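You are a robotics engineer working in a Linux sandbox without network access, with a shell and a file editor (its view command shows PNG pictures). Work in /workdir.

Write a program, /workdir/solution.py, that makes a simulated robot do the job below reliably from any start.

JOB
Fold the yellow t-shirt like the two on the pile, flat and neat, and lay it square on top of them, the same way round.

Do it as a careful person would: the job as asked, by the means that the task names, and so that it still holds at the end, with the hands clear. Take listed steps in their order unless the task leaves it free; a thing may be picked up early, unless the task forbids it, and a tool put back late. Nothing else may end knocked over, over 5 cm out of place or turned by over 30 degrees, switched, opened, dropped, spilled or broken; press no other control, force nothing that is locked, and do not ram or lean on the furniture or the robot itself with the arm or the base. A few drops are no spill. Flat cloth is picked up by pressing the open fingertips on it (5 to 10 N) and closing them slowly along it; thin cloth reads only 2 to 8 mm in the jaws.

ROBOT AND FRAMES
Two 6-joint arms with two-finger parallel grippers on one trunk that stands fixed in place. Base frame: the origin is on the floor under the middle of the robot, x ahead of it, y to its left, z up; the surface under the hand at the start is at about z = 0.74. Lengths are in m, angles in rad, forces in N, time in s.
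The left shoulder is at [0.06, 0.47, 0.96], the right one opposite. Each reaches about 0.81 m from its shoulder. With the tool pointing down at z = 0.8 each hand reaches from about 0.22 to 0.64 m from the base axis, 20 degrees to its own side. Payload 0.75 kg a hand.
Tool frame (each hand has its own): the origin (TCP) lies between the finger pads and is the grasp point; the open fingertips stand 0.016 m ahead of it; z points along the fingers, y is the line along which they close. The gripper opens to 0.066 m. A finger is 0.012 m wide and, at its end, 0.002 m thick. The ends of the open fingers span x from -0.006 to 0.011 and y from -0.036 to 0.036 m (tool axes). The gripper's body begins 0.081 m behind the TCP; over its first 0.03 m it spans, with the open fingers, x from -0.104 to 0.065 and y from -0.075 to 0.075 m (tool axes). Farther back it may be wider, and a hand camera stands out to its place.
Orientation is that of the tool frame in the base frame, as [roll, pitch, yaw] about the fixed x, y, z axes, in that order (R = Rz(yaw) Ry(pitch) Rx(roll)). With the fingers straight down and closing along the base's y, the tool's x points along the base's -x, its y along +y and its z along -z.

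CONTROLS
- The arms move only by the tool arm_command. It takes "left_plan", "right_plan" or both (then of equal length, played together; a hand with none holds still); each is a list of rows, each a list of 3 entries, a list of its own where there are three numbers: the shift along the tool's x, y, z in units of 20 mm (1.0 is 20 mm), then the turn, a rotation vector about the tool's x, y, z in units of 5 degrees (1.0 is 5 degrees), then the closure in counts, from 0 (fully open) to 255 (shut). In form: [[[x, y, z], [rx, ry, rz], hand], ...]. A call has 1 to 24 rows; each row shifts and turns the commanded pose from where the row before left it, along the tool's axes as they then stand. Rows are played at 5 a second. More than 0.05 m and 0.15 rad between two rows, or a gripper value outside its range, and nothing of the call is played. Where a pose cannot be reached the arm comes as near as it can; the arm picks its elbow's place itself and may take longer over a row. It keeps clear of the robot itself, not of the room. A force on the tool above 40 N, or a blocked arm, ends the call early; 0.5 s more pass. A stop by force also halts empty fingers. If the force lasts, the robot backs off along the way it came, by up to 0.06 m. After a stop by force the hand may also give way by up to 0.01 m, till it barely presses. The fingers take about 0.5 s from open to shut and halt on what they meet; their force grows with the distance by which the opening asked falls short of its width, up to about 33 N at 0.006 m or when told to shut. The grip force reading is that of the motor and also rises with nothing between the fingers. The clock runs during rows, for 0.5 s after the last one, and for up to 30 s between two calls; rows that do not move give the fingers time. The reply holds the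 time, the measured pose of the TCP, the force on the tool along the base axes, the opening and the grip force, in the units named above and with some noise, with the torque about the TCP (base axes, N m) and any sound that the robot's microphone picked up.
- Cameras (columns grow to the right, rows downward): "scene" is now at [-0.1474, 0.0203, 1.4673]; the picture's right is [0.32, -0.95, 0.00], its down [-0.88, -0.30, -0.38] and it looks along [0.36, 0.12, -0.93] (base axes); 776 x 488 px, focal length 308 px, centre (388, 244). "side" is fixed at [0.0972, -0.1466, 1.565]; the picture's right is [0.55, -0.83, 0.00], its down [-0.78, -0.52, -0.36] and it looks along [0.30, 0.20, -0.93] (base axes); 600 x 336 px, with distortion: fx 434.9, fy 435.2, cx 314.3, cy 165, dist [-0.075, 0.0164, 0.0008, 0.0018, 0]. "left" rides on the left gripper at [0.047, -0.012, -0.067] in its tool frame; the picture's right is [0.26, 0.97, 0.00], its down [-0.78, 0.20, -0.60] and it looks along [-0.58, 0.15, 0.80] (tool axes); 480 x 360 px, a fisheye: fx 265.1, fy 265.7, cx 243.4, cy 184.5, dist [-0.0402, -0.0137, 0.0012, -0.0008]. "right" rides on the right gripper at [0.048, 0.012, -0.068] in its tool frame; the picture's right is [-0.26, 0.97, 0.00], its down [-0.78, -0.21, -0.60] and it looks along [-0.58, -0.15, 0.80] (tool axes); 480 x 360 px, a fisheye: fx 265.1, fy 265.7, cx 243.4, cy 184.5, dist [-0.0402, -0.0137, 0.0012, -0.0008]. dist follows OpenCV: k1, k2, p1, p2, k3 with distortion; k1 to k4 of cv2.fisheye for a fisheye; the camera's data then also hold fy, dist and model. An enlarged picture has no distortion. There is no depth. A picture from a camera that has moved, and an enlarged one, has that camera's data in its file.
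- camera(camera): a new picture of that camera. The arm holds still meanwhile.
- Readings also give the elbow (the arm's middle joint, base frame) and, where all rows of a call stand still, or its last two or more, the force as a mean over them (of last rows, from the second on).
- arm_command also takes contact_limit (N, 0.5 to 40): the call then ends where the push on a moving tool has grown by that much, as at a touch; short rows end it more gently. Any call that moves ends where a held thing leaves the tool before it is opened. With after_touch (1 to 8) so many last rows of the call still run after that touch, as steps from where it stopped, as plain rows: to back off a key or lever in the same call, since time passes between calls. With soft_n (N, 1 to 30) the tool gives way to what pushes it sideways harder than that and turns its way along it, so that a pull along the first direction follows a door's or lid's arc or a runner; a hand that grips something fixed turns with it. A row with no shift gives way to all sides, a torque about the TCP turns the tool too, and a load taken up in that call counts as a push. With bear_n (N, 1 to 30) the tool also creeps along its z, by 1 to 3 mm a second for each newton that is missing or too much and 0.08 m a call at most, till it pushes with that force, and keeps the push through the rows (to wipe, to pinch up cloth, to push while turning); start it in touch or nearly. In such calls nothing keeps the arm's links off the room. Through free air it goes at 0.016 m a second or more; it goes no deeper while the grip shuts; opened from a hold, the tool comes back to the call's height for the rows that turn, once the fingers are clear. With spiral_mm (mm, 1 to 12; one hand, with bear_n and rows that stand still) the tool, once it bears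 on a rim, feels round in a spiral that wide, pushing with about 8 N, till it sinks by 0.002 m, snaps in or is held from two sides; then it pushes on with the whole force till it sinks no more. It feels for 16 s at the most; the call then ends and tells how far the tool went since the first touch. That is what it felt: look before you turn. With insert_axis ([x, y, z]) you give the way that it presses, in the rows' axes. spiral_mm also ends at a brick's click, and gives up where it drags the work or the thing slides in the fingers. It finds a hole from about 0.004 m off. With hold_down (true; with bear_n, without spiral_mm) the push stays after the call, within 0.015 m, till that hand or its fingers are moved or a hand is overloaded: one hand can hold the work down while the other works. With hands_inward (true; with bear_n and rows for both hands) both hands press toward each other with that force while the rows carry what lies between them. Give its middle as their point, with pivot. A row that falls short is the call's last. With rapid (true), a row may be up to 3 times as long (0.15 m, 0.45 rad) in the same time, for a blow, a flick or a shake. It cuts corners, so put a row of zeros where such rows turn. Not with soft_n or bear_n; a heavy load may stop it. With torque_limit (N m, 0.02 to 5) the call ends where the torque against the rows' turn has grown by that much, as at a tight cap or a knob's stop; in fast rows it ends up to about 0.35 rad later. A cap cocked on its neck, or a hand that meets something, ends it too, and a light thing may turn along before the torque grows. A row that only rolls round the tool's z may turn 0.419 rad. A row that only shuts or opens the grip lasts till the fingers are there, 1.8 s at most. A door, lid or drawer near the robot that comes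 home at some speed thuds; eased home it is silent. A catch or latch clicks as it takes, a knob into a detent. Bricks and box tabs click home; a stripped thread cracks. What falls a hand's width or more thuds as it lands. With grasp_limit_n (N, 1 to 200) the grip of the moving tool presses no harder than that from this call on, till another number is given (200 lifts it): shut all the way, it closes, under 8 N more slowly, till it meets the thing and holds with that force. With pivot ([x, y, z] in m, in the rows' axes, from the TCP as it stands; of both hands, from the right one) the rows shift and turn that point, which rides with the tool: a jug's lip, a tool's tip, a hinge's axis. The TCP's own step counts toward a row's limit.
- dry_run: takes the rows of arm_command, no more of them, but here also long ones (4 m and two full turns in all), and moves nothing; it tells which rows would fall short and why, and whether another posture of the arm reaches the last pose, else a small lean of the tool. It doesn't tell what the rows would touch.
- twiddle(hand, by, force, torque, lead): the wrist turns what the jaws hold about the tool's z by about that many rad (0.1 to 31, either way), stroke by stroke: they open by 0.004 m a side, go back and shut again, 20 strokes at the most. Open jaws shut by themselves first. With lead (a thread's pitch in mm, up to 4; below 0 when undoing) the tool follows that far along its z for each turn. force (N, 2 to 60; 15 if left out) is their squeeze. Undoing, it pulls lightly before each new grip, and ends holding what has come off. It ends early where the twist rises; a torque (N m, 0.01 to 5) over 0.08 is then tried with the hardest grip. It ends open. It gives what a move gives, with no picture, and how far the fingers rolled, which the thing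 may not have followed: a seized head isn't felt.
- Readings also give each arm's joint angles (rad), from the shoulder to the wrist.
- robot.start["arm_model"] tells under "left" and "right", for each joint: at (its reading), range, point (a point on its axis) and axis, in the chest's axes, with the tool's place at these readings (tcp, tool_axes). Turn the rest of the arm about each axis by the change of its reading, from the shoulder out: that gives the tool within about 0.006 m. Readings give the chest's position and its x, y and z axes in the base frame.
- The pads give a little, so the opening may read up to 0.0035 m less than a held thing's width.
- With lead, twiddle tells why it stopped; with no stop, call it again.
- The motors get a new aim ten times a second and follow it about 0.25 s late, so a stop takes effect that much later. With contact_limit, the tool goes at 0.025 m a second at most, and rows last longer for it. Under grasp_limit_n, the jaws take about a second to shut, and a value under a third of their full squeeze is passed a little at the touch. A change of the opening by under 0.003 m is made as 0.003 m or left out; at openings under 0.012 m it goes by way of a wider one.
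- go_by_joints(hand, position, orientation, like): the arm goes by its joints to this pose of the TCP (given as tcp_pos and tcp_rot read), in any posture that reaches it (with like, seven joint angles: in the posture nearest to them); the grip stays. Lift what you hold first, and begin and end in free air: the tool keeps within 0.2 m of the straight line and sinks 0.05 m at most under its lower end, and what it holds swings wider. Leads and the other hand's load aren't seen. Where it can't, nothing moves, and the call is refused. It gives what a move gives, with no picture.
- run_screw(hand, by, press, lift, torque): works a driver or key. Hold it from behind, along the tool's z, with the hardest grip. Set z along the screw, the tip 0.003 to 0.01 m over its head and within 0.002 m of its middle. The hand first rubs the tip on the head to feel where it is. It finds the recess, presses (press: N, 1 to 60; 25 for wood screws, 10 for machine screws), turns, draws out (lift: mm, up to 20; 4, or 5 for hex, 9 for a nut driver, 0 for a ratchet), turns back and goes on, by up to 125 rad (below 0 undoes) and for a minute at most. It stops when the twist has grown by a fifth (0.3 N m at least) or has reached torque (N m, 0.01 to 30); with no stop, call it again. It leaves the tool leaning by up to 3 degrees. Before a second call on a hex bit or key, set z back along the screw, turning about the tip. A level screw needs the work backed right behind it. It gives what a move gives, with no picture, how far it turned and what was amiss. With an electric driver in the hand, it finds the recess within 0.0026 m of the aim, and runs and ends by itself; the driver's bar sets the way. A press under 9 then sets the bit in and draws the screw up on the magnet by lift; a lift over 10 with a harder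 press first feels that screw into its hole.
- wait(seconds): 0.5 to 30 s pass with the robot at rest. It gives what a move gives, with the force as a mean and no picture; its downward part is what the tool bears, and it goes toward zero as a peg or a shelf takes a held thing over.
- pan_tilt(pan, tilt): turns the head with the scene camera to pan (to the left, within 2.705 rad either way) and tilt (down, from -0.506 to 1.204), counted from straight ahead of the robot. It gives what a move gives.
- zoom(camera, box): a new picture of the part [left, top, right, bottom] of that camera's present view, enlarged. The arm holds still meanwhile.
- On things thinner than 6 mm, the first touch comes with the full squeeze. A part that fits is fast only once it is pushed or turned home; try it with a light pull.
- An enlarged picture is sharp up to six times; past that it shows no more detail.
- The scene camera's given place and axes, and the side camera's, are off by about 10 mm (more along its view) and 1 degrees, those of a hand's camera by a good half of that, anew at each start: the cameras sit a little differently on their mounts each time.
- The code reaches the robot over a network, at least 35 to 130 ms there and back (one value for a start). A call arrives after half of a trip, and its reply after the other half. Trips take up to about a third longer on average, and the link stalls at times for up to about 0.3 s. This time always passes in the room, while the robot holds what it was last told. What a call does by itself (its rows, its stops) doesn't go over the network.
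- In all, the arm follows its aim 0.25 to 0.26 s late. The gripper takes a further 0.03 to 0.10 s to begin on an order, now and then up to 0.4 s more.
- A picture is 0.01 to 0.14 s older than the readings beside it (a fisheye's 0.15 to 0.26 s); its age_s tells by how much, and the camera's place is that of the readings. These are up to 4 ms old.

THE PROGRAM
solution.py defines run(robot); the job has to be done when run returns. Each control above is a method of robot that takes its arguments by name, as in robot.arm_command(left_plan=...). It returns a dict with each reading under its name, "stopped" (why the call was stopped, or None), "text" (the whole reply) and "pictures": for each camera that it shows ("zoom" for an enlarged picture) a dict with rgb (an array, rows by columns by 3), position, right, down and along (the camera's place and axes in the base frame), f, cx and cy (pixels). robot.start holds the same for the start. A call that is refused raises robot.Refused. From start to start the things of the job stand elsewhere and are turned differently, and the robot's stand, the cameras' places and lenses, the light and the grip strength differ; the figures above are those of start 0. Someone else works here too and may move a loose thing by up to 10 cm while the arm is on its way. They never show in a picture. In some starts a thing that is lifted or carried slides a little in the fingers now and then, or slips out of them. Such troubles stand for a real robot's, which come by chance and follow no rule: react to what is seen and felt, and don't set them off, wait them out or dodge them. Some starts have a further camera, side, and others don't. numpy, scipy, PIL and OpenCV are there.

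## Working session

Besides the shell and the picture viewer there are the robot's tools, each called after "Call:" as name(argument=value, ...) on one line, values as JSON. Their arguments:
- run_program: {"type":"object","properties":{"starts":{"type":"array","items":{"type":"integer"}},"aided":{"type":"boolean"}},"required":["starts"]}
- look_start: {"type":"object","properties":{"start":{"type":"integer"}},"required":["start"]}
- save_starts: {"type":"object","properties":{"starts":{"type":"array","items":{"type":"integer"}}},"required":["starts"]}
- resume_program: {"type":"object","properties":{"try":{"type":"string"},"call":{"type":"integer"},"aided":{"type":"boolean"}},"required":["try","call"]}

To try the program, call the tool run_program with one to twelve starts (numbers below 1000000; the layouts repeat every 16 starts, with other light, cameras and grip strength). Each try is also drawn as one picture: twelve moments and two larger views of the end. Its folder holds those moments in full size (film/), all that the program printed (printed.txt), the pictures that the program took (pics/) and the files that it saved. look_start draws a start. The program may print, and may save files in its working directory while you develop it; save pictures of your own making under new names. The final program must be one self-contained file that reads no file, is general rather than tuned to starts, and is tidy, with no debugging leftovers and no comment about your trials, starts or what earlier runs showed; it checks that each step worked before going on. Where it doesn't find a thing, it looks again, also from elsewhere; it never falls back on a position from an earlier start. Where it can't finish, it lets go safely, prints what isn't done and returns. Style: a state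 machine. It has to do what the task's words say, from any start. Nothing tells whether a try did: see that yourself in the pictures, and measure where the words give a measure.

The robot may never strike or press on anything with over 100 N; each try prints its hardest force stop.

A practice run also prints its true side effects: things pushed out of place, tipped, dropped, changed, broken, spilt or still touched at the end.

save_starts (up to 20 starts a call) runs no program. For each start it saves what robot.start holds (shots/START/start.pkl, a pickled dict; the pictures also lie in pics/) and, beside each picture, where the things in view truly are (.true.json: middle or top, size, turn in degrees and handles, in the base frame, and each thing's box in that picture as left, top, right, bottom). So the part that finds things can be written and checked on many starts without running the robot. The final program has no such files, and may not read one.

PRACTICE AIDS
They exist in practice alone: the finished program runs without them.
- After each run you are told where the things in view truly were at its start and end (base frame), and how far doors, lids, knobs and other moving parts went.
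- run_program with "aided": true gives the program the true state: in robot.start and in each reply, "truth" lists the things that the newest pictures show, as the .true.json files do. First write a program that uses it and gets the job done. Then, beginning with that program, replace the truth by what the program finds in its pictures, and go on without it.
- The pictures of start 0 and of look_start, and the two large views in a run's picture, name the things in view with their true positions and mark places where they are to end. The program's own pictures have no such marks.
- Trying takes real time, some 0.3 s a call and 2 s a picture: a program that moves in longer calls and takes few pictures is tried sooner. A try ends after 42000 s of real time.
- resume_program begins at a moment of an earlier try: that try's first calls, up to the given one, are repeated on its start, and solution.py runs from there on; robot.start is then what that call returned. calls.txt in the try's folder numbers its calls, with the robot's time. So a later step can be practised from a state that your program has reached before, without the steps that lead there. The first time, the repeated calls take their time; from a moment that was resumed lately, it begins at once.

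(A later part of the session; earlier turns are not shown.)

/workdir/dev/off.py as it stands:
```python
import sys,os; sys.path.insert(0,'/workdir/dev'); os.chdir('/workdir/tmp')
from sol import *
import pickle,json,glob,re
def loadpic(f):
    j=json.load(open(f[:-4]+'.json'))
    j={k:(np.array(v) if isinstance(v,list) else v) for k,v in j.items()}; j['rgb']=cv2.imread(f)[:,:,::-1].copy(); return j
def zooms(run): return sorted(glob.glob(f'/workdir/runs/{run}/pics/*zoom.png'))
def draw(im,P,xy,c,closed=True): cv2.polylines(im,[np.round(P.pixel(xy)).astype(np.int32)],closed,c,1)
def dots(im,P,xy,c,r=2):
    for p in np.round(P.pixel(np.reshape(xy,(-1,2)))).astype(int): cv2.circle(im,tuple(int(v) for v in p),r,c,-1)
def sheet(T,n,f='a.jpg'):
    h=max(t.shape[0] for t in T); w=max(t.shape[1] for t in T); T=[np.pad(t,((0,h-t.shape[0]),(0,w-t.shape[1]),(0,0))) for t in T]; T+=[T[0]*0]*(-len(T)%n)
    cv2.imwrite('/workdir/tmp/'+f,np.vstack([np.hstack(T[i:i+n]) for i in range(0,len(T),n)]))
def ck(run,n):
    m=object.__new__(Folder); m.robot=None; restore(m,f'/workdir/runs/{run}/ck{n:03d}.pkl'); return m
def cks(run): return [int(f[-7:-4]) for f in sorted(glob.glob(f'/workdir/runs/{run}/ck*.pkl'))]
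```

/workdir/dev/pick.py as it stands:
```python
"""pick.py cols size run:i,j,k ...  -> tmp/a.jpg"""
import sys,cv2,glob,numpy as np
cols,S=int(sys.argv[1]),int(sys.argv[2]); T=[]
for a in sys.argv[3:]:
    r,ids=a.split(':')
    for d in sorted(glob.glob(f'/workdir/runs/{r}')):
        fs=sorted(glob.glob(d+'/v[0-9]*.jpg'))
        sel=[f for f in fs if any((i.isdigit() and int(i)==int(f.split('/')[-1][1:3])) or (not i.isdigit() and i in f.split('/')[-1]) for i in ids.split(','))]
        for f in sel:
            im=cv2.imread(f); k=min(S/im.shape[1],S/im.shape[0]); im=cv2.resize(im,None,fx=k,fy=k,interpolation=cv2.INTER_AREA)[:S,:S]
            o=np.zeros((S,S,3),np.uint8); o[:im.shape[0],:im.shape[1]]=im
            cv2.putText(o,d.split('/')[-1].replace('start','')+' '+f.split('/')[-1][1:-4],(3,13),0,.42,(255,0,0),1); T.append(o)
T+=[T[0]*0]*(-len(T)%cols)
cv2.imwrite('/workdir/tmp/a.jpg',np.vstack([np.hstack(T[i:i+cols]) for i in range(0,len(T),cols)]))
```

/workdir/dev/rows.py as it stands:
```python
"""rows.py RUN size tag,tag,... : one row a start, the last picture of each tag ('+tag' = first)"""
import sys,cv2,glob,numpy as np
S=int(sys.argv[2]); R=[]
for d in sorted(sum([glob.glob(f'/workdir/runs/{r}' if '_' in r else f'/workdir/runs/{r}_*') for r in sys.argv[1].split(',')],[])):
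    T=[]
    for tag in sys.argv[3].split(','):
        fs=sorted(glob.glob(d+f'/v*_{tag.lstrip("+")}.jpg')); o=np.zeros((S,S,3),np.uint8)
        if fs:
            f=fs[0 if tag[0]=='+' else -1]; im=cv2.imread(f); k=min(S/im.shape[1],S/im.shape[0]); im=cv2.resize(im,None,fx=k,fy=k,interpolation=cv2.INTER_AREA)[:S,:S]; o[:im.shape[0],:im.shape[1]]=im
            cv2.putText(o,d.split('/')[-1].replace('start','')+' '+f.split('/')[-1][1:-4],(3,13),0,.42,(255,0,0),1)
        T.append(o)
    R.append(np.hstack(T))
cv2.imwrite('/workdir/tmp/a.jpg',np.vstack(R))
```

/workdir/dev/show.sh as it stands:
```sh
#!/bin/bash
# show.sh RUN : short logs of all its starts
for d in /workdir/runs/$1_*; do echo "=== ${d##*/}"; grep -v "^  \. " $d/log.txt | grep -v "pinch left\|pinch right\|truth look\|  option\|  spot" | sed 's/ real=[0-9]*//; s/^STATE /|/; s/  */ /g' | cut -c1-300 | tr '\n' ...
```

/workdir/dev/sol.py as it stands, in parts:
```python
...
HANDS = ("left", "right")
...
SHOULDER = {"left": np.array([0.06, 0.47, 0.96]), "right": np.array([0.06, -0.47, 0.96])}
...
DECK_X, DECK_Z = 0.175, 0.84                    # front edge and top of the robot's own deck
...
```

```bash
cd /workdir; ls runs/019_start41 runs/019_start41/film | head -80; dev/show.sh 019
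```

```text
runs/019_start41:
calls.txt
ck000.pkl
ck008.pkl
ck012.pkl
ck016.pkl
ck025.pkl
ck027.pkl
ck031.pkl
ck035.pkl
ck040.pkl
ck048.pkl
ck052.pkl
ck056.pkl
ck063.pkl
film
film.png
log.txt
mont0.jpg
pics
printed.txt
solution.py
v00_assess.jpg
v01_hang.jpg
v02_assess.jpg
v03_crease.jpg
v04_held.jpg
v05_held.jpg
v06_held.jpg
v07_check_strip.jpg
v08_packet.jpg
v09_over.jpg
v10_laid.jpg
v11_check_pile.jpg

runs/019_start41/film:
00_0s.png
01_4s.png
02_18s.png
03_24s.png
04_29s.png
05_39s.png
06_45s.png
07_58s.png
08_65s.png
09_71s.png
10_83s.png
11_84s.png
=== 019_start24
|survey call=0 t=0.0  camera 4 [-0.002 0.006 0.002 -0.006 -0.005 0.015 0.004 0.001 -0.004 -0.002] cost 2.8 worst 2.1 mm 
|assess call=8 t=8.9  hem 0.41 area 0.030 print False frame [0.246 0.402] [ 0.213 -0.977]  upper 0.32 |open_heap call=12 t=12.2 |spread call=16 t=19.9 |lay_open call=25 t=27.7 
|assess call=27 t=33.1  hem 0.85 area 0.090 print True frame [0.714 0.178] [-0.997 0.076]  collar 0.0096 at [-0.001 0.077] [-0.997 0.076] |hang_by_crease call=31 t=36.3 
|stretch_crease call=35 t=45.0  span 0.3439719781443308 asked 0.36700000000000005 |tuck_sides call=41 t=51.0  held [0.035 0.039] [-0.083 -0.093] [0.118 0.131]  held [0.097 0.078] [-0.02 -0.061] [0.117 0.139]  held [0.122 0.104] [ 0.004 -0.037] [0.118 0.141] 
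|check_strip call=49 t=62.3  strip [0.159 0.373] [0.659 0.089] [-0.999 0.052] ends 0.013 0.380  edge 1 [73. 73. 75. 75. 77. 77. 77. 78. 79. 80. 80. 84.]  edge -1 [72. 72. 73. 72. 71. 72. 74. 76. 78. 79. 81. 84.] |take_strip call=53 t=66.1 |lay_on_pile call=57 t=73.7 
|check_pile call=64 t=84.0  result size [0.182 0.187] off [-0.002 -0.003] turn 3.500000000000011 [-0.098 -0.106] [0.093 0.092] pile [0.169 0.185] 
=== 019_start29
|survey call=0 t=0.0  camera 4 [ 0.011 0.006 0.002 0.002 -0.013 0.015 0.001 -0.001 -0.002 0. ] cost 1.7 worst 1.0 mm 
|assess call=8 t=8.5  hem 0.40 area 0.030 print False frame [ 0.076 -0.154] [0.886 0.464]  upper 0.31 |open_heap call=12 t=11.5 |spread call=16 t=19.5 |lay_open call=25 t=27.7 
|assess call=27 t=33.2  hem 0.96 area 0.081 print True frame [0.732 0.137] [-1. -0.]  collar 0.0090 at [0.014 0.109] [-1. -0.] |hang_by_crease call=31 t=36.2 
|stretch_crease call=35 t=44.5  span 0.3506775945547733 asked 0.36700000000000005 |tuck_sides call=41 t=50.9  held [0.035 0.033] [-0.087 -0.113] [0.121 0.147]  held [0.089 0.052] [-0.043 -0.099] [0.132 0.151]  held [0.117 0.056] [-0.016 -0.092] [0.133 0.148] 
|check_strip call=49 t=62.7  strip [0.171 0.378] [0.67 0.094] [-0.99 0.139] ends 0.014 0.384  edge 1 [85. 82. 78. 76. 79. 82. 84. 84. 86. 88. 92. 66.]  edge -1 [74. 76. 77. 79. 81. 83. 87. 87. 86. 86. 85. 82.] |take_strip call=53 t=66.5 |lay_on_pile call=57 t=75.0 
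|check_pile call=64 t=85.2  TRUE on pile: corners [[-85.0, 99.0], [85.0, 97.0], [123.0, -79.0], [-90.0, -99.0]] centre [-0. 7.] neck [-44. -97.] own [[-94.0, -69.0], [104.0, -42.0], [86.0, -84.0], [-13.0, -28.0]] top 0.814 pile [0.348, -0.272, 0.77] -72.0  result size [0.216 0.214] off [ 0.007 -0.004] turn 10.500000000000009 [-0.117 -0.119] [0.112 0.103] pile [0.171 0.185] 
=== 019_start30
|survey call=0 t=0.0  camera 4 [ 0.002 -0.001 -0.006 0.001 0.009 -0.009 -0. 0.001 0. -0.001] cost 0.7 worst 1.0 mm 
|assess call=8 t=8.1  hem 0.45 area 0.030 print False frame [0.441 0.263] [-0.169 -0.986]  upper 0.35 |open_heap call=12 t=11.1 |spread call=16 t=18.4 |lay_open call=37 t=44.1 
|assess call=39 t=49.4  hem 0.43 area 0.032 print False frame [0.212 0.283] [ 0.993 -0.115]  upper 0.32 |open_heap call=43 t=52.9  FAILED the shirt lies out of reach |recover call=43 t=52.9 
|assess call=47 t=57.4  hem 0.43 area 0.032 print False frame [0.212 0.283] [ 0.993 -0.116]  upper 0.32 |open_heap call=51 t=58.4  FAILED the shirt lies out of reach |recover call=51 t=58.4 
|assess call=55 t=62.9  hem 0.43 area 0.032 print False frame [0.212 0.282] [ 0.993 -0.115]  upper 0.32 |open_heap call=59 t=63.9  FAILED the shirt lies out of reach |recover call=59 t=63.9 
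|assess call=63 t=68.4  hem 0.43 area 0.032 print False frame [0.213 0.285] [ 0.992 -0.125]  upper 0.32 |open_heap call=67 t=69.4  FAILED the shirt lies out of reach 
=== 019_start32
|survey call=0 t=0.0  camera 4 [-0.008 0.004 0.007 -0.002 -0.005 0.005 0.003 -0.004 -0.002 0.004] cost 2.7 worst 1.4 mm 
|assess call=8 t=8.7  hem 0.42 area 0.030 print False frame [0.289 0.228] [ 0.136 -0.991]  upper 0.32 |open_heap call=12 t=11.9 |spread call=16 t=20.0 |lay_open call=25 t=28.7 
|assess call=27 t=34.3  hem 0.84 area 0.085 print True frame [0.714 0.123] [-0.995 0.1 ]  collar 0.0092 at [-0.003 0.088] [-0.995 0.1 ] |hang_by_crease call=31 t=37.4 
|stretch_crease call=35 t=46.0  span 0.3359349647966427 asked 0.35300000000000004 |tuck_sides call=40 t=51.5  held [0.035 0.039] [-0.089 -0.102] [0.124 0.141]  held [0.088 0.062] [-0.051 -0.085] [0.139 0.147]  held [0.115 0.076] [-0.023 -0.079] [0.139 0.155]  held [0.12 0.078] [-0.019 -0.078] [0.138 0.156] 
|check_strip call=50 t=64.1  strip [0.177 0.377] [0.674 0.093] [-0.994 0.113] ends 0.025 0.393  edge 1 [76. 81. 86. 87. 88. 88. 88. 89. 88. 87. 89. 95.]  edge -1 [75. 79. 82. 82. 83. 85. 86. 86. 88. 89. 89. 89.] |take_strip call=54 t=67.9 |lay_on_pile call=58 t=76.8 
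|check_pile call=65 t=87.4  TRUE on pile: corners [[87.0, 84.0], [111.0, -83.0], [-106.0, -83.0], [-85.0, 84.0]] centre [ 1. -0.] neck [ -3. -104.] own [[-79.0, -86.0], [118.0, -65.0], [8.0, -52.0], [-3.0, -41.0]] top 0.817 pile [0.355, -0.246, 0.77] -97.0  result size [0.207 0.193] off [ 0.005 -0.008] turn 2.4999999999999973 [-0.104 -0.112] [0.11 0.09] pile [0.17 0.183] 
=== 019_start35
|survey call=0 t=0.0  camera 4 [ 0.027 -0.022 -0.041 -0.023 -0.013 0.048 -0.009 0.001 0.008 0.001] cost 68.1 worst 12.9 mm  camera 6 [ 0.03 -0.017 -0.05 -0.026 -0.017 0.048 -0.008 -0.002 0.007 0.004] cost 90.6 worst 17.1 mm  camera 5 [-0.004 -0.001 0.001 -0.008 -0.001 0.002 0.002 -0.001 -0.001 0.001] cost 0.6 worst 0.7 mm 
|assess call=10 t=10.1  hem 0.40 area 0.029 print False frame [ 0.073 -0.155] [0.908 0.419]  upper 0.31 |open_heap call=14 t=13.6 |spread call=18 t=21.2 |lay_open call=27 t=29.5 
|assess call=29 t=35.0  hem 0.95 area 0.075 print True frame [0.74 0.132] [-1. 0.01]  collar 0.0090 at [0.008 0.122] [-1. 0.01] |hang_by_crease call=33 t=38.0 
|stretch_crease call=37 t=46.5  span 0.3379913422268907 asked 0.35300000000000004 |tuck_sides call=42 t=51.7  held [0.033 0.033] [-0.101 -0.101] [0.134 0.134]  held [0.069 0.072] [-0.08 -0.08] [0.149 0.151]  held [0.081 0.079] [-0.059 -0.093] [0.14 0.172]  held [0.107 0.081] [-0.062 -0.062] [0.169 0.143] 
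|check_strip call=53 t=66.0  strip [0.188 0.379] [0.665 0.127] [-1. 0.017] ends 0.015 0.391  edge 1 [89. 87. 91. 93. 94. 93. 92. 93. 96. 96. 93. 91.]  edge -1 [55. 63. 70. 77. 84. 90. 95. 97. 94. 88. 80. 69.] |take_strip call=57 t=69.6 |lay_on_pile call=61 t=78.3 
|check_pile call=68 t=89.4  TRUE on pile: corners [[-103.0, 96.0], [89.0, 90.0], [81.0, -87.0], [-104.0, -81.0]] centre [-13. 7.] neck [ -18. -117.] own [[-106.0, -50.0], [48.0, -41.0], [22.0, -28.0], [-61.0, -23.0]] top 0.819 pile [0.345, -0.295, 0.77] -80.0  result size [0.214 0.203] off [-0.01 -0.008] turn 0.9999999999999887 [-0.123 -0.118] [0.1 0.096] pile [0.167 0.182] 
=== 019_start41
|survey call=0 t=0.0  camera 4 [-0.004 0.002 0.001 -0.009 0.002 0.017 0.003 -0.001 -0.002 0.001] cost 1.1 worst 0.7 mm 
|assess call=8 t=7.8  hem 0.43 area 0.029 print False frame [0.302 0.224] [ 0.108 -0.994]  upper 0.33 |open_heap call=12 t=10.7 |spread call=16 t=17.9 |lay_open call=25 t=25.8 
|assess call=27 t=31.1  hem 0.92 area 0.084 print True frame [0.721 0.102] [-0.993 0.117]  collar 0.0095 at [0.003 0.098] [-0.993 0.117] |hang_by_crease call=31 t=34.0 
|stretch_crease call=35 t=41.8  span 0.33260716195574414 asked 0.35300000000000004 |tuck_sides call=40 t=47.0  held [0.035 0.031] [-0.078 -0.114] [0.113 0.144]  held [0.103 0.057] [-0.023 -0.095] [0.126 0.152]  held [0.12 0.065] [-0.005 -0.089] [0.126 0.154] 
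|check_strip call=48 t=57.8  strip [0.168 0.373] [0.659 0.088] [-0.983 0.182] ends 0.014 0.378  edge 1 [71. 74. 74. 75. 78. 80. 81. 83. 84. 85. 86. 86.]  edge -1 [66. 69. 72. 73. 75. 76. 78. 78. 81. 84. 85. 86.] |take_strip call=52 t=61.5 |lay_on_pile call=56 t=69.1 
|check_pile call=63 t=79.6  TRUE on pile: corners [[-106.0, 88.0], [52.0, 103.0], [79.0, -70.0], [-85.0, -101.0]] centre [-21. 12.] neck [-24. -97.] own [[-84.0, -75.0], [79.0, -40.0], [-42.0, -47.0], [-19.0, -20.0]] top 0.817 pile [0.375, -0.293, 0.77] -79.0  result size [0.198 0.196] off [-0.013 0. ] turn -4.000000000000005 [-0.113 -0.108] [0.094 0.1 ] pile [0.169 0.182] 
```

```bash
cd /workdir; python3 dev/rows.py 019 260 hang,assess,crease,+held,check_strip,over,check_pile
```

```text
(no output)
```

View /workdir/tmp/a.jpg

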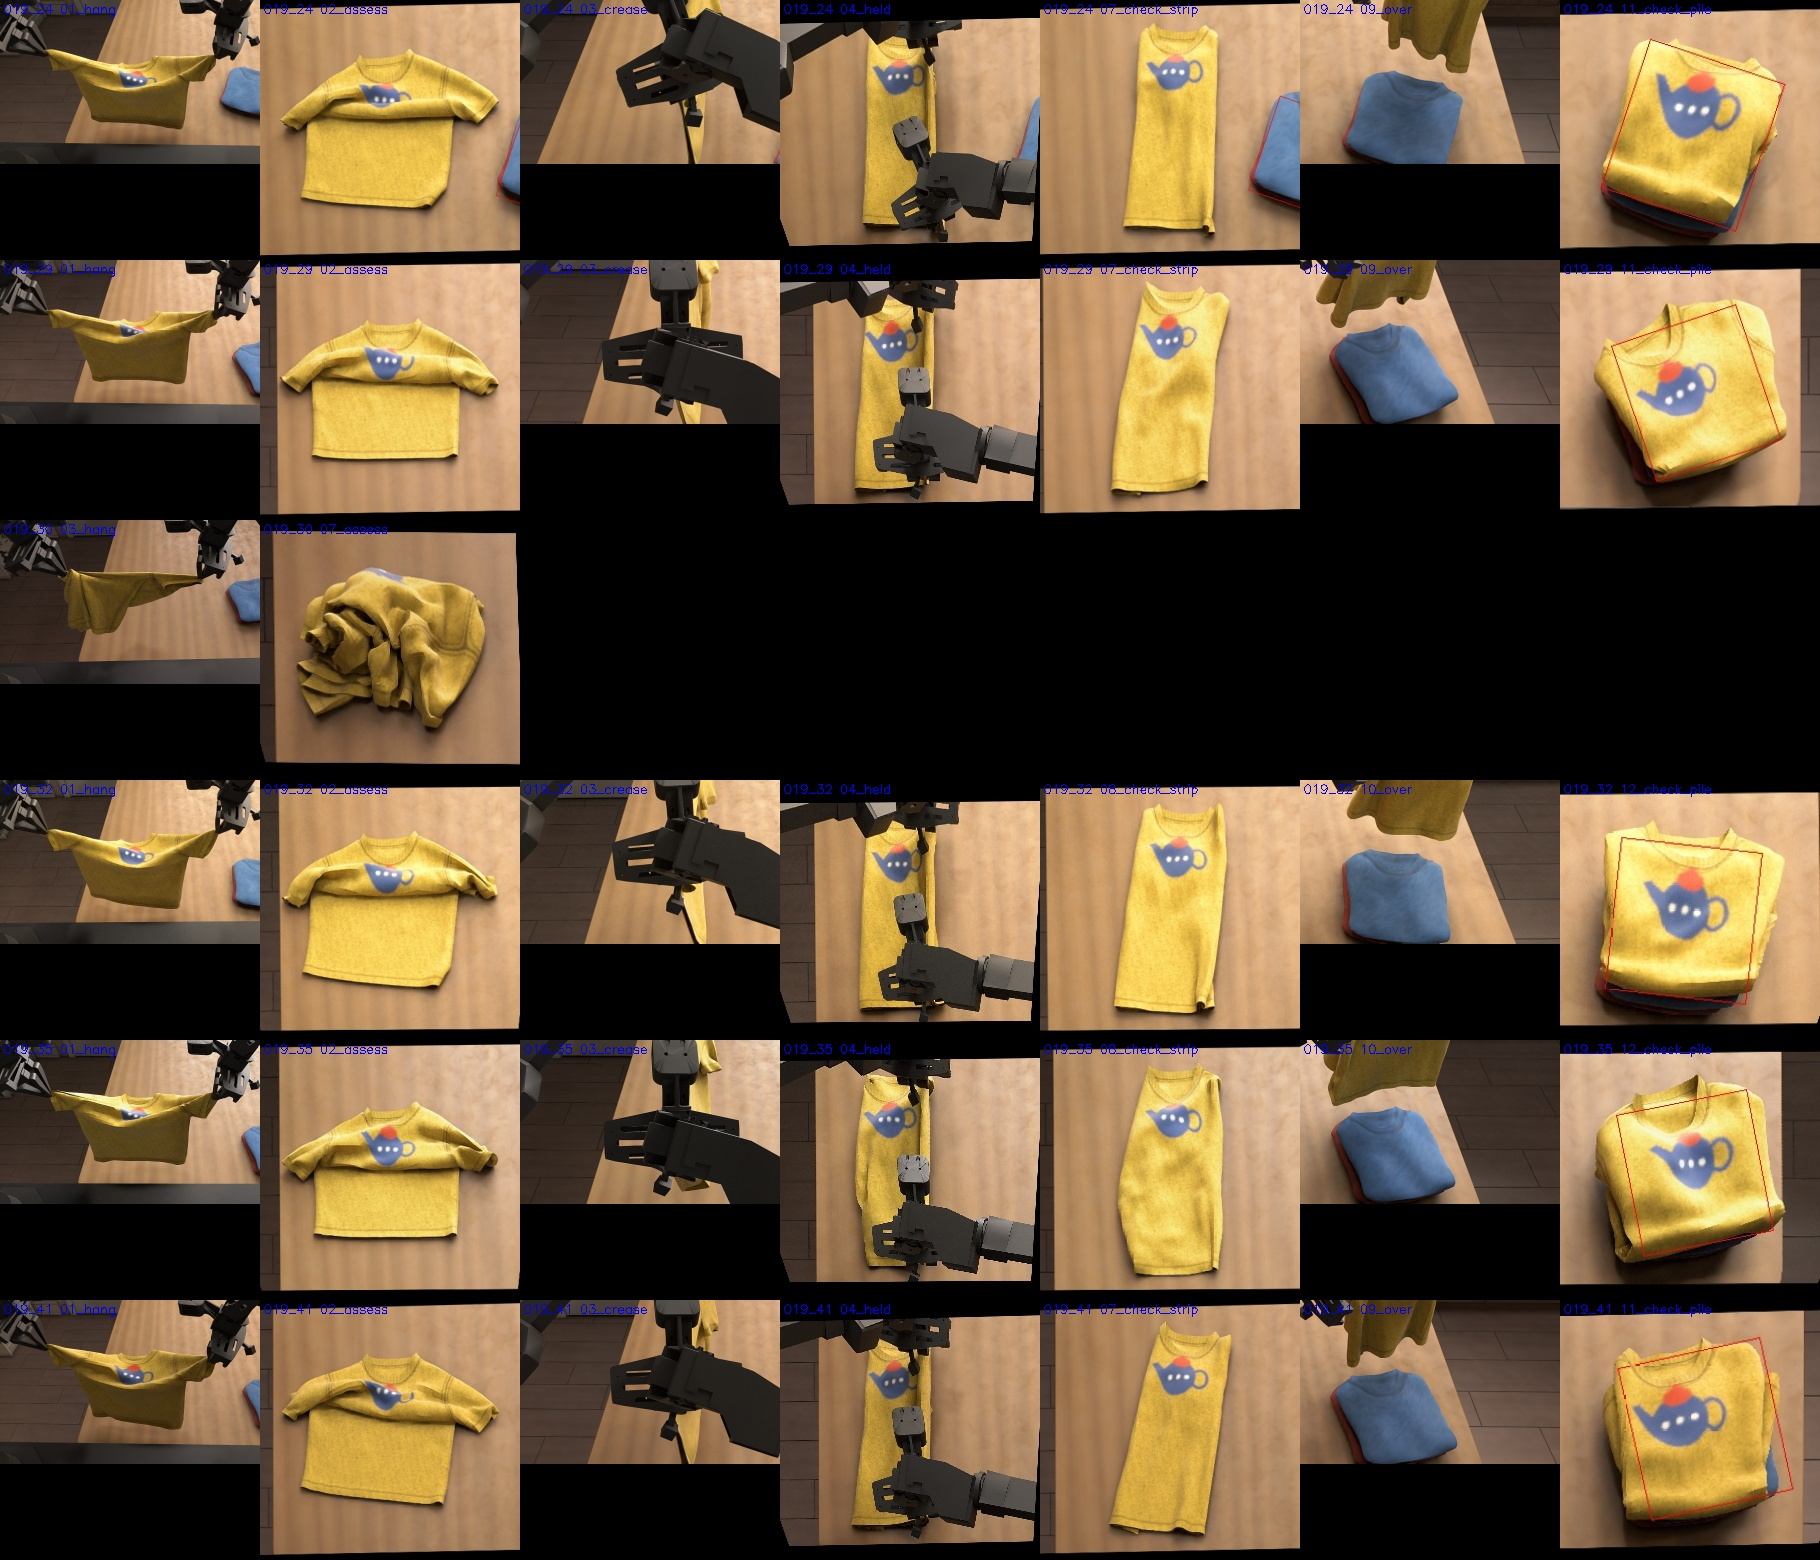

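```bash
cd /workdir; ls runs/019_start32/film runs/019_start29/film runs/019_start24/film runs/019_start35/film; python3 dev/pick.py 5 380 '019_start[234][1249]:packet,over,laid,check_pile,check_strip'
```

```text
runs/019_start24/film:
00_0s.png
01_4s.png
02_17s.png
03_23s.png
04_31s.png
05_42s.png
06_48s.png
07_62s.png
08_70s.png
09_75s.png
10_87s.png
11_87s.png

runs/019_start29/film:
00_0s.png
01_4s.png
02_17s.png
03_23s.png
04_28s.png
05_41s.png
06_48s.png
07_63s.png
08_71s.png
09_77s.png
10_89s.png
11_89s.png

runs/019_start32/film:
00_0s.png
01_4s.png
02_17s.png
03_23s.png
04_29s.png
05_42s.png
06_47s.png
07_62s.png
08_68s.png
09_74s.png
10_87s.png
11_91s.png

runs/019_start35/film:
00_0s.png
01_4s.png
02_17s.png
03_23s.png
04_33s.png
05_38s.png
06_50s.png
07_56s.png
08_70s.png
09_75s.png
10_89s.png
11_94s.png
```

View /workdir/tmp/a.jpg

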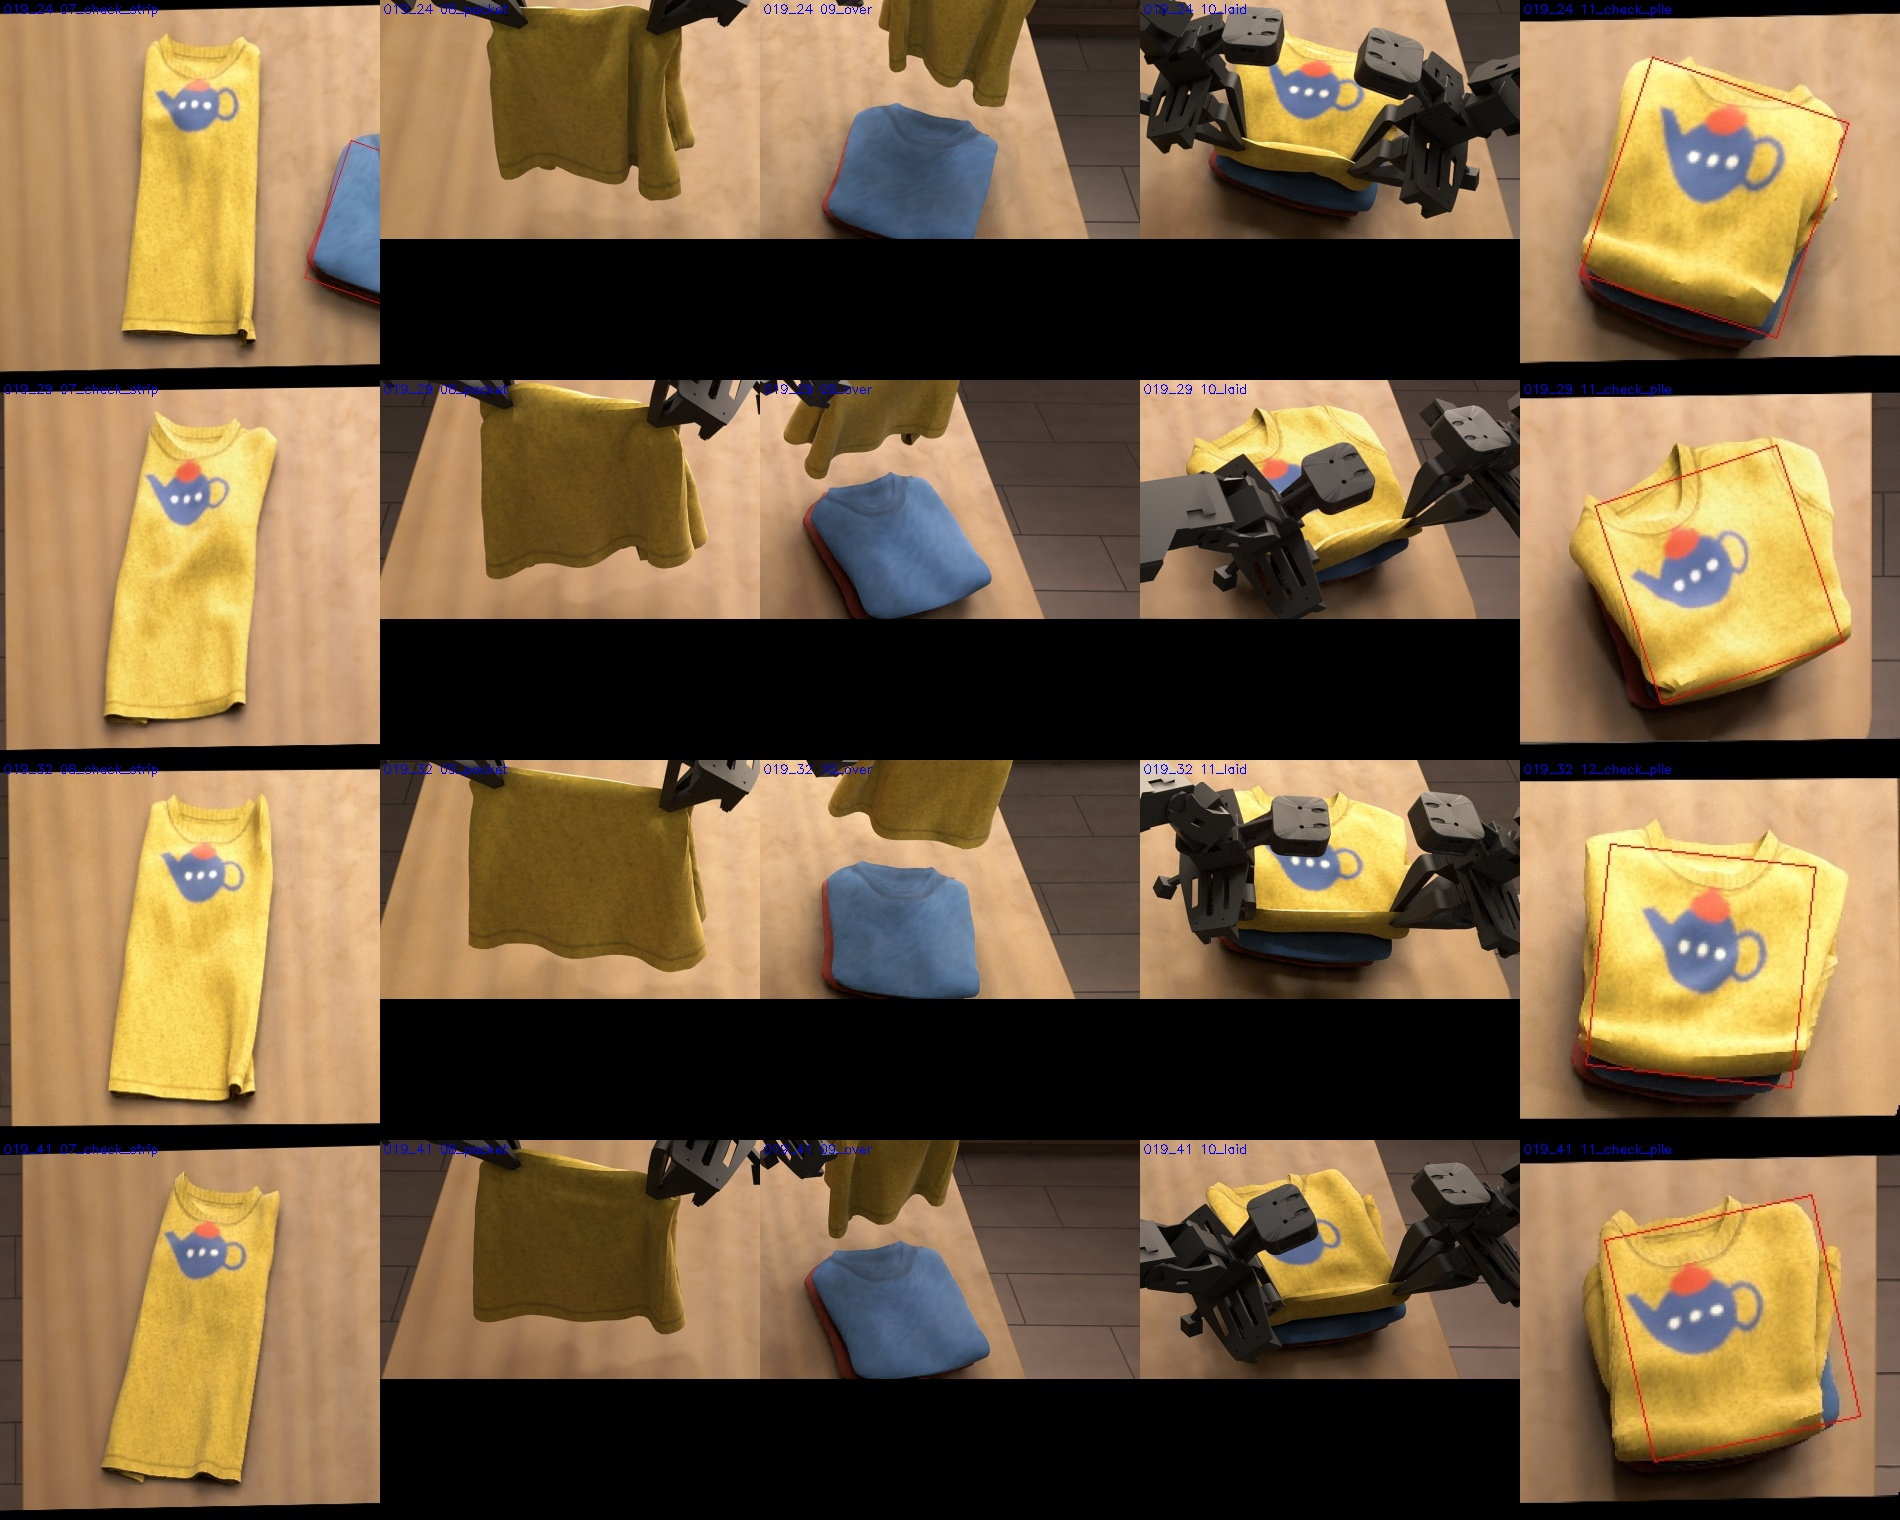

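```bash
cd /workdir; grep -H "FAILED\|TEXT" runs/*/log.txt | cut -c1-230 | sed 's#runs/##; s#/log.txt##' | grep -v "out of reach$" | head -50; ls runs | wc -l; cat dev/layouts.py
```

```text
010_start12:   TEXT ['time_s: 33.1', "right joints allow a turn about the tool's z of: [3.142, -2.967]", 'stops so far: 1, the hardest at 46 N', 'stopped in row 3 (right hand): the force on the tool passed its limit a
010_start14:   TEXT ['time_s: 38.3', "right joints allow a turn about the tool's z of: [3.142, -2.793]", 'stops so far: 1, the hardest at 40 N', 'stopped in row 3 (right hand): the force on the tool passed its limit a
010_start20:   TEXT ['time_s: 30.0', "left joints allow a turn about the tool's z of: [2.793, -3.142]", 'stops so far: 1, the hardest at 40 N', 'stopped in row 3 (left hand): the force on the tool passed its limit at 
010_start5:   TEXT ['time_s: 33.3', "right joints allow a turn about the tool's z of: [3.142, -2.967]", 'stops so far: 1, the hardest at 40 N', 'stopped in row 3 (right hand): the force on the tool passed its limit at
011_start13:   FAILED the shirt was moved
011_start13:   TEXT ['time_s: 116.7', "left joints allow a turn about the tool's z of: [2.094, -4.014]", "right joints allow a turn about the tool's z of: [3.84, -2.269]", 'stops so far: 1, the hardest at 46 N', 'stop
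011_start13:   FAILED stopped in row 6 (left hand): the force on the tool passed its limit at 46 N (the readings are from after the stop); the commanded pose is now the measured one
011_start5:   FAILED the shirt was moved
011_start5:   FAILED the shirt was moved
011_start5:   FAILED the shirt was moved
011_start9:   FAILED the shirt was moved
011_start9:   FAILED the shirt was moved
011_start9:   FAILED the shirt was moved
012_start13:   TEXT ['time_s: 29.5', "left joints allow a turn about the tool's z of: [2.094, -3.84]", "right joints allow a turn about the tool's z of: [3.84, -2.094]", 'stopped in row 1 (right hand): the held thing 
012_start13:   FAILED stopped in row 1 (right hand): the held thing left the tool; the commanded pose is now the measured one
012_start13:   TEXT ['time_s: 30.4', "left joints allow a turn about the tool's z of: [2.094, -3.84]", "right joints allow a turn about the tool's z of: [3.84, -2.094]", 'stopped in row 1 (right hand): the held thing 
012_start13:   FAILED stopped in row 1 (right hand): the held thing left the tool; the commanded pose is now the measured one
012_start20:   FAILED the right hand holds no cloth
012_start20:   FAILED the right hand holds no cloth
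012_start20:   FAILED the right hand holds no cloth
012_start3:   FAILED the right hand holds no cloth
012_start3:   FAILED the right hand holds no cloth
012_start9:   TEXT ['time_s: 115.0', "left joints allow a turn about the tool's z of: [2.443, -3.665]", 'stopped in row 11 (left hand): the held thing left the tool; the commanded pose is now the measured one']
012_start9:   FAILED stopped in row 11 (left hand): the held thing left the tool; the commanded pose is now the measured one
012_start9:   FAILED the right hand holds no cloth
013_start11:   FAILED the right hand holds no cloth
013_start13:   TEXT ['time_s: 80.4', "left joints allow a turn about the tool's z of: [2.094, -3.84]", "right joints allow a turn about the tool's z of: [3.84, -2.094]", 'stops so far: 1, the hardest at 46 N', 'stoppe
013_start6:   FAILED the right hand holds no cloth
013_start6:   TEXT ['time_s: 157.0', "left joints allow a turn about the tool's z of: [1.92, -4.014]", "right joints allow a turn about the tool's z of: [3.316, -2.618]", 'stopped in row 1 (right hand): the held thing
013_start6:   FAILED stopped in row 1 (right hand): the held thing left the tool; the commanded pose is now the measured one
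013_start9:   FAILED the left hand holds no cloth
016_start9:   TEXT ['time_s: 61.6', "left joints allow a turn about the tool's z of: [2.967, -3.142]", "right joints allow a turn about the tool's z of: [2.793, -3.316]", 'stops so far: 1, the hardest at 40 N', 'stopp
018_start19:   FAILED the right hand holds no cloth
018_start19:   FAILED the right hand holds no cloth
018_start29:   FAILED the fingertips were not seen clearly
018_start29:   FAILED the fingertips were not seen clearly
018_start29:   FAILED the fingertips were not seen clearly
018_start29:   FAILED the fingertips were not seen clearly
018_start30:   FAILED the fingertips were not seen clearly
018_start30:   FAILED the fingertips were not seen clearly
018_start30:   FAILED the fingertips were not seen clearly
018_start30:   FAILED the fingertips were not seen clearly
65
from off import *
L={}
for n in range(16):
    t=json.load(open(glob.glob(f'/workdir/shots/{n}/pics/*scene*.true.json')[0]))['things']
    b=[x for x in t if 'blue' in x['name']][0]; y=[x for x in t if 'yellow' in x['name']][0]
    if os.path.exists(f'../runs/005_start{n}/data.pkl'): v=View(pickle.load(open(f'../runs/005_start{n}/data.pkl','rb'))['wide'])
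    elif n in (4,6,9): v=View(loadpic(zooms({4:'013_start20',6:'018_start22',9:'018_start25'}[n])[0]))
    else: v=View(loadpic(glob.glob(f'/workdir/shots/{n}/pics/*scene.png')[0]))
    table=find_table(Plan(v,[.5,0],.65,.004,0)); p=find_pile(v,[.5,0],.65,.003); heap=Shirt(Plan(v,[.45,0],.5,.002)).outline
    d=np.array(b['centre'][:2])-p.frame.origin
    L[n]=(table+d,p.outline+d,heap+d)
pickle.dump(L,open('layouts.pkl','wb'))
T=[]
for n,(t,p,h) in L.items():
    im=np.full((260,300,3),255,np.uint8); px=lambda xy:np.round(np.stack([150-xy[:,1]*230,250-xy[:,0]*230],1)).astype(np.int32)
    cv2.fillPoly(im,[px(t)],(150,190,220)); cv2.fillPoly(im,[px(p)],(200,120,60)); cv2.fillPoly(im,[px(h)],(0,210,240))
    cv2.fillPoly(im,[px(np.array([[0,-.6],[0,.6],[DECK_X,.6],[DECK_X,-.6]]))],(90,90,90))
    for hand in HANDS:
        for r in (.6,.73,.815): cv2.circle(im,tuple(int(x) for x in px(SHOULDER[hand][None])[0]),int(r*230),(0,0,0),1)
    cv2.putText(im,str(n),(3,15),0,.6,(0,0,255),2); T.append(im)
sheet(T,6)
```

```bash
cd /workdir; cat > tmp/lay.py <<'E'
import sys; sys.path.insert(0,'/workdir/dev')
from off import *
L=pickle.load(open('layouts.pkl','rb')); T=[]
for n in range(16):
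    table,pile,poly=L[n]; S=380; im=np.full((S,S+60,3),255,np.uint8)
    px=lambda p:np.round(np.stack([(0.66-np.asarray(p)[...,1])/0.003,(1.1-np.asarray(p)[...,0])/0.003],-1)).astype(np.int32)
    cv2.fillPoly(im,[px(table)],(170,200,230)); cv2.fillPoly(im,[px(pile)],(200,120,60)); cv2.fillPoly(im,[px(poly)],(40,200,230))
    for h in HANDS:
        for r in (.73,.815): cv2.circle(im,tuple(int(v) for v in px(SHOULDER[h][:2])),int(r/.003),(0,0,200) if h=='left' else (0,140,0),1)
    cv2.line(im,tuple(int(v) for v in px([DECK_X,.6])),tuple(int(v) for v in px([DECK_X,-.6])),(0,0,0),1)
    cv2.putText(im,str(n),(5,20),0,.7,(0,0,0),2); T.append(im)
sheet(T,4)
E
python3 tmp/lay.py
```

```text
(no output)
```

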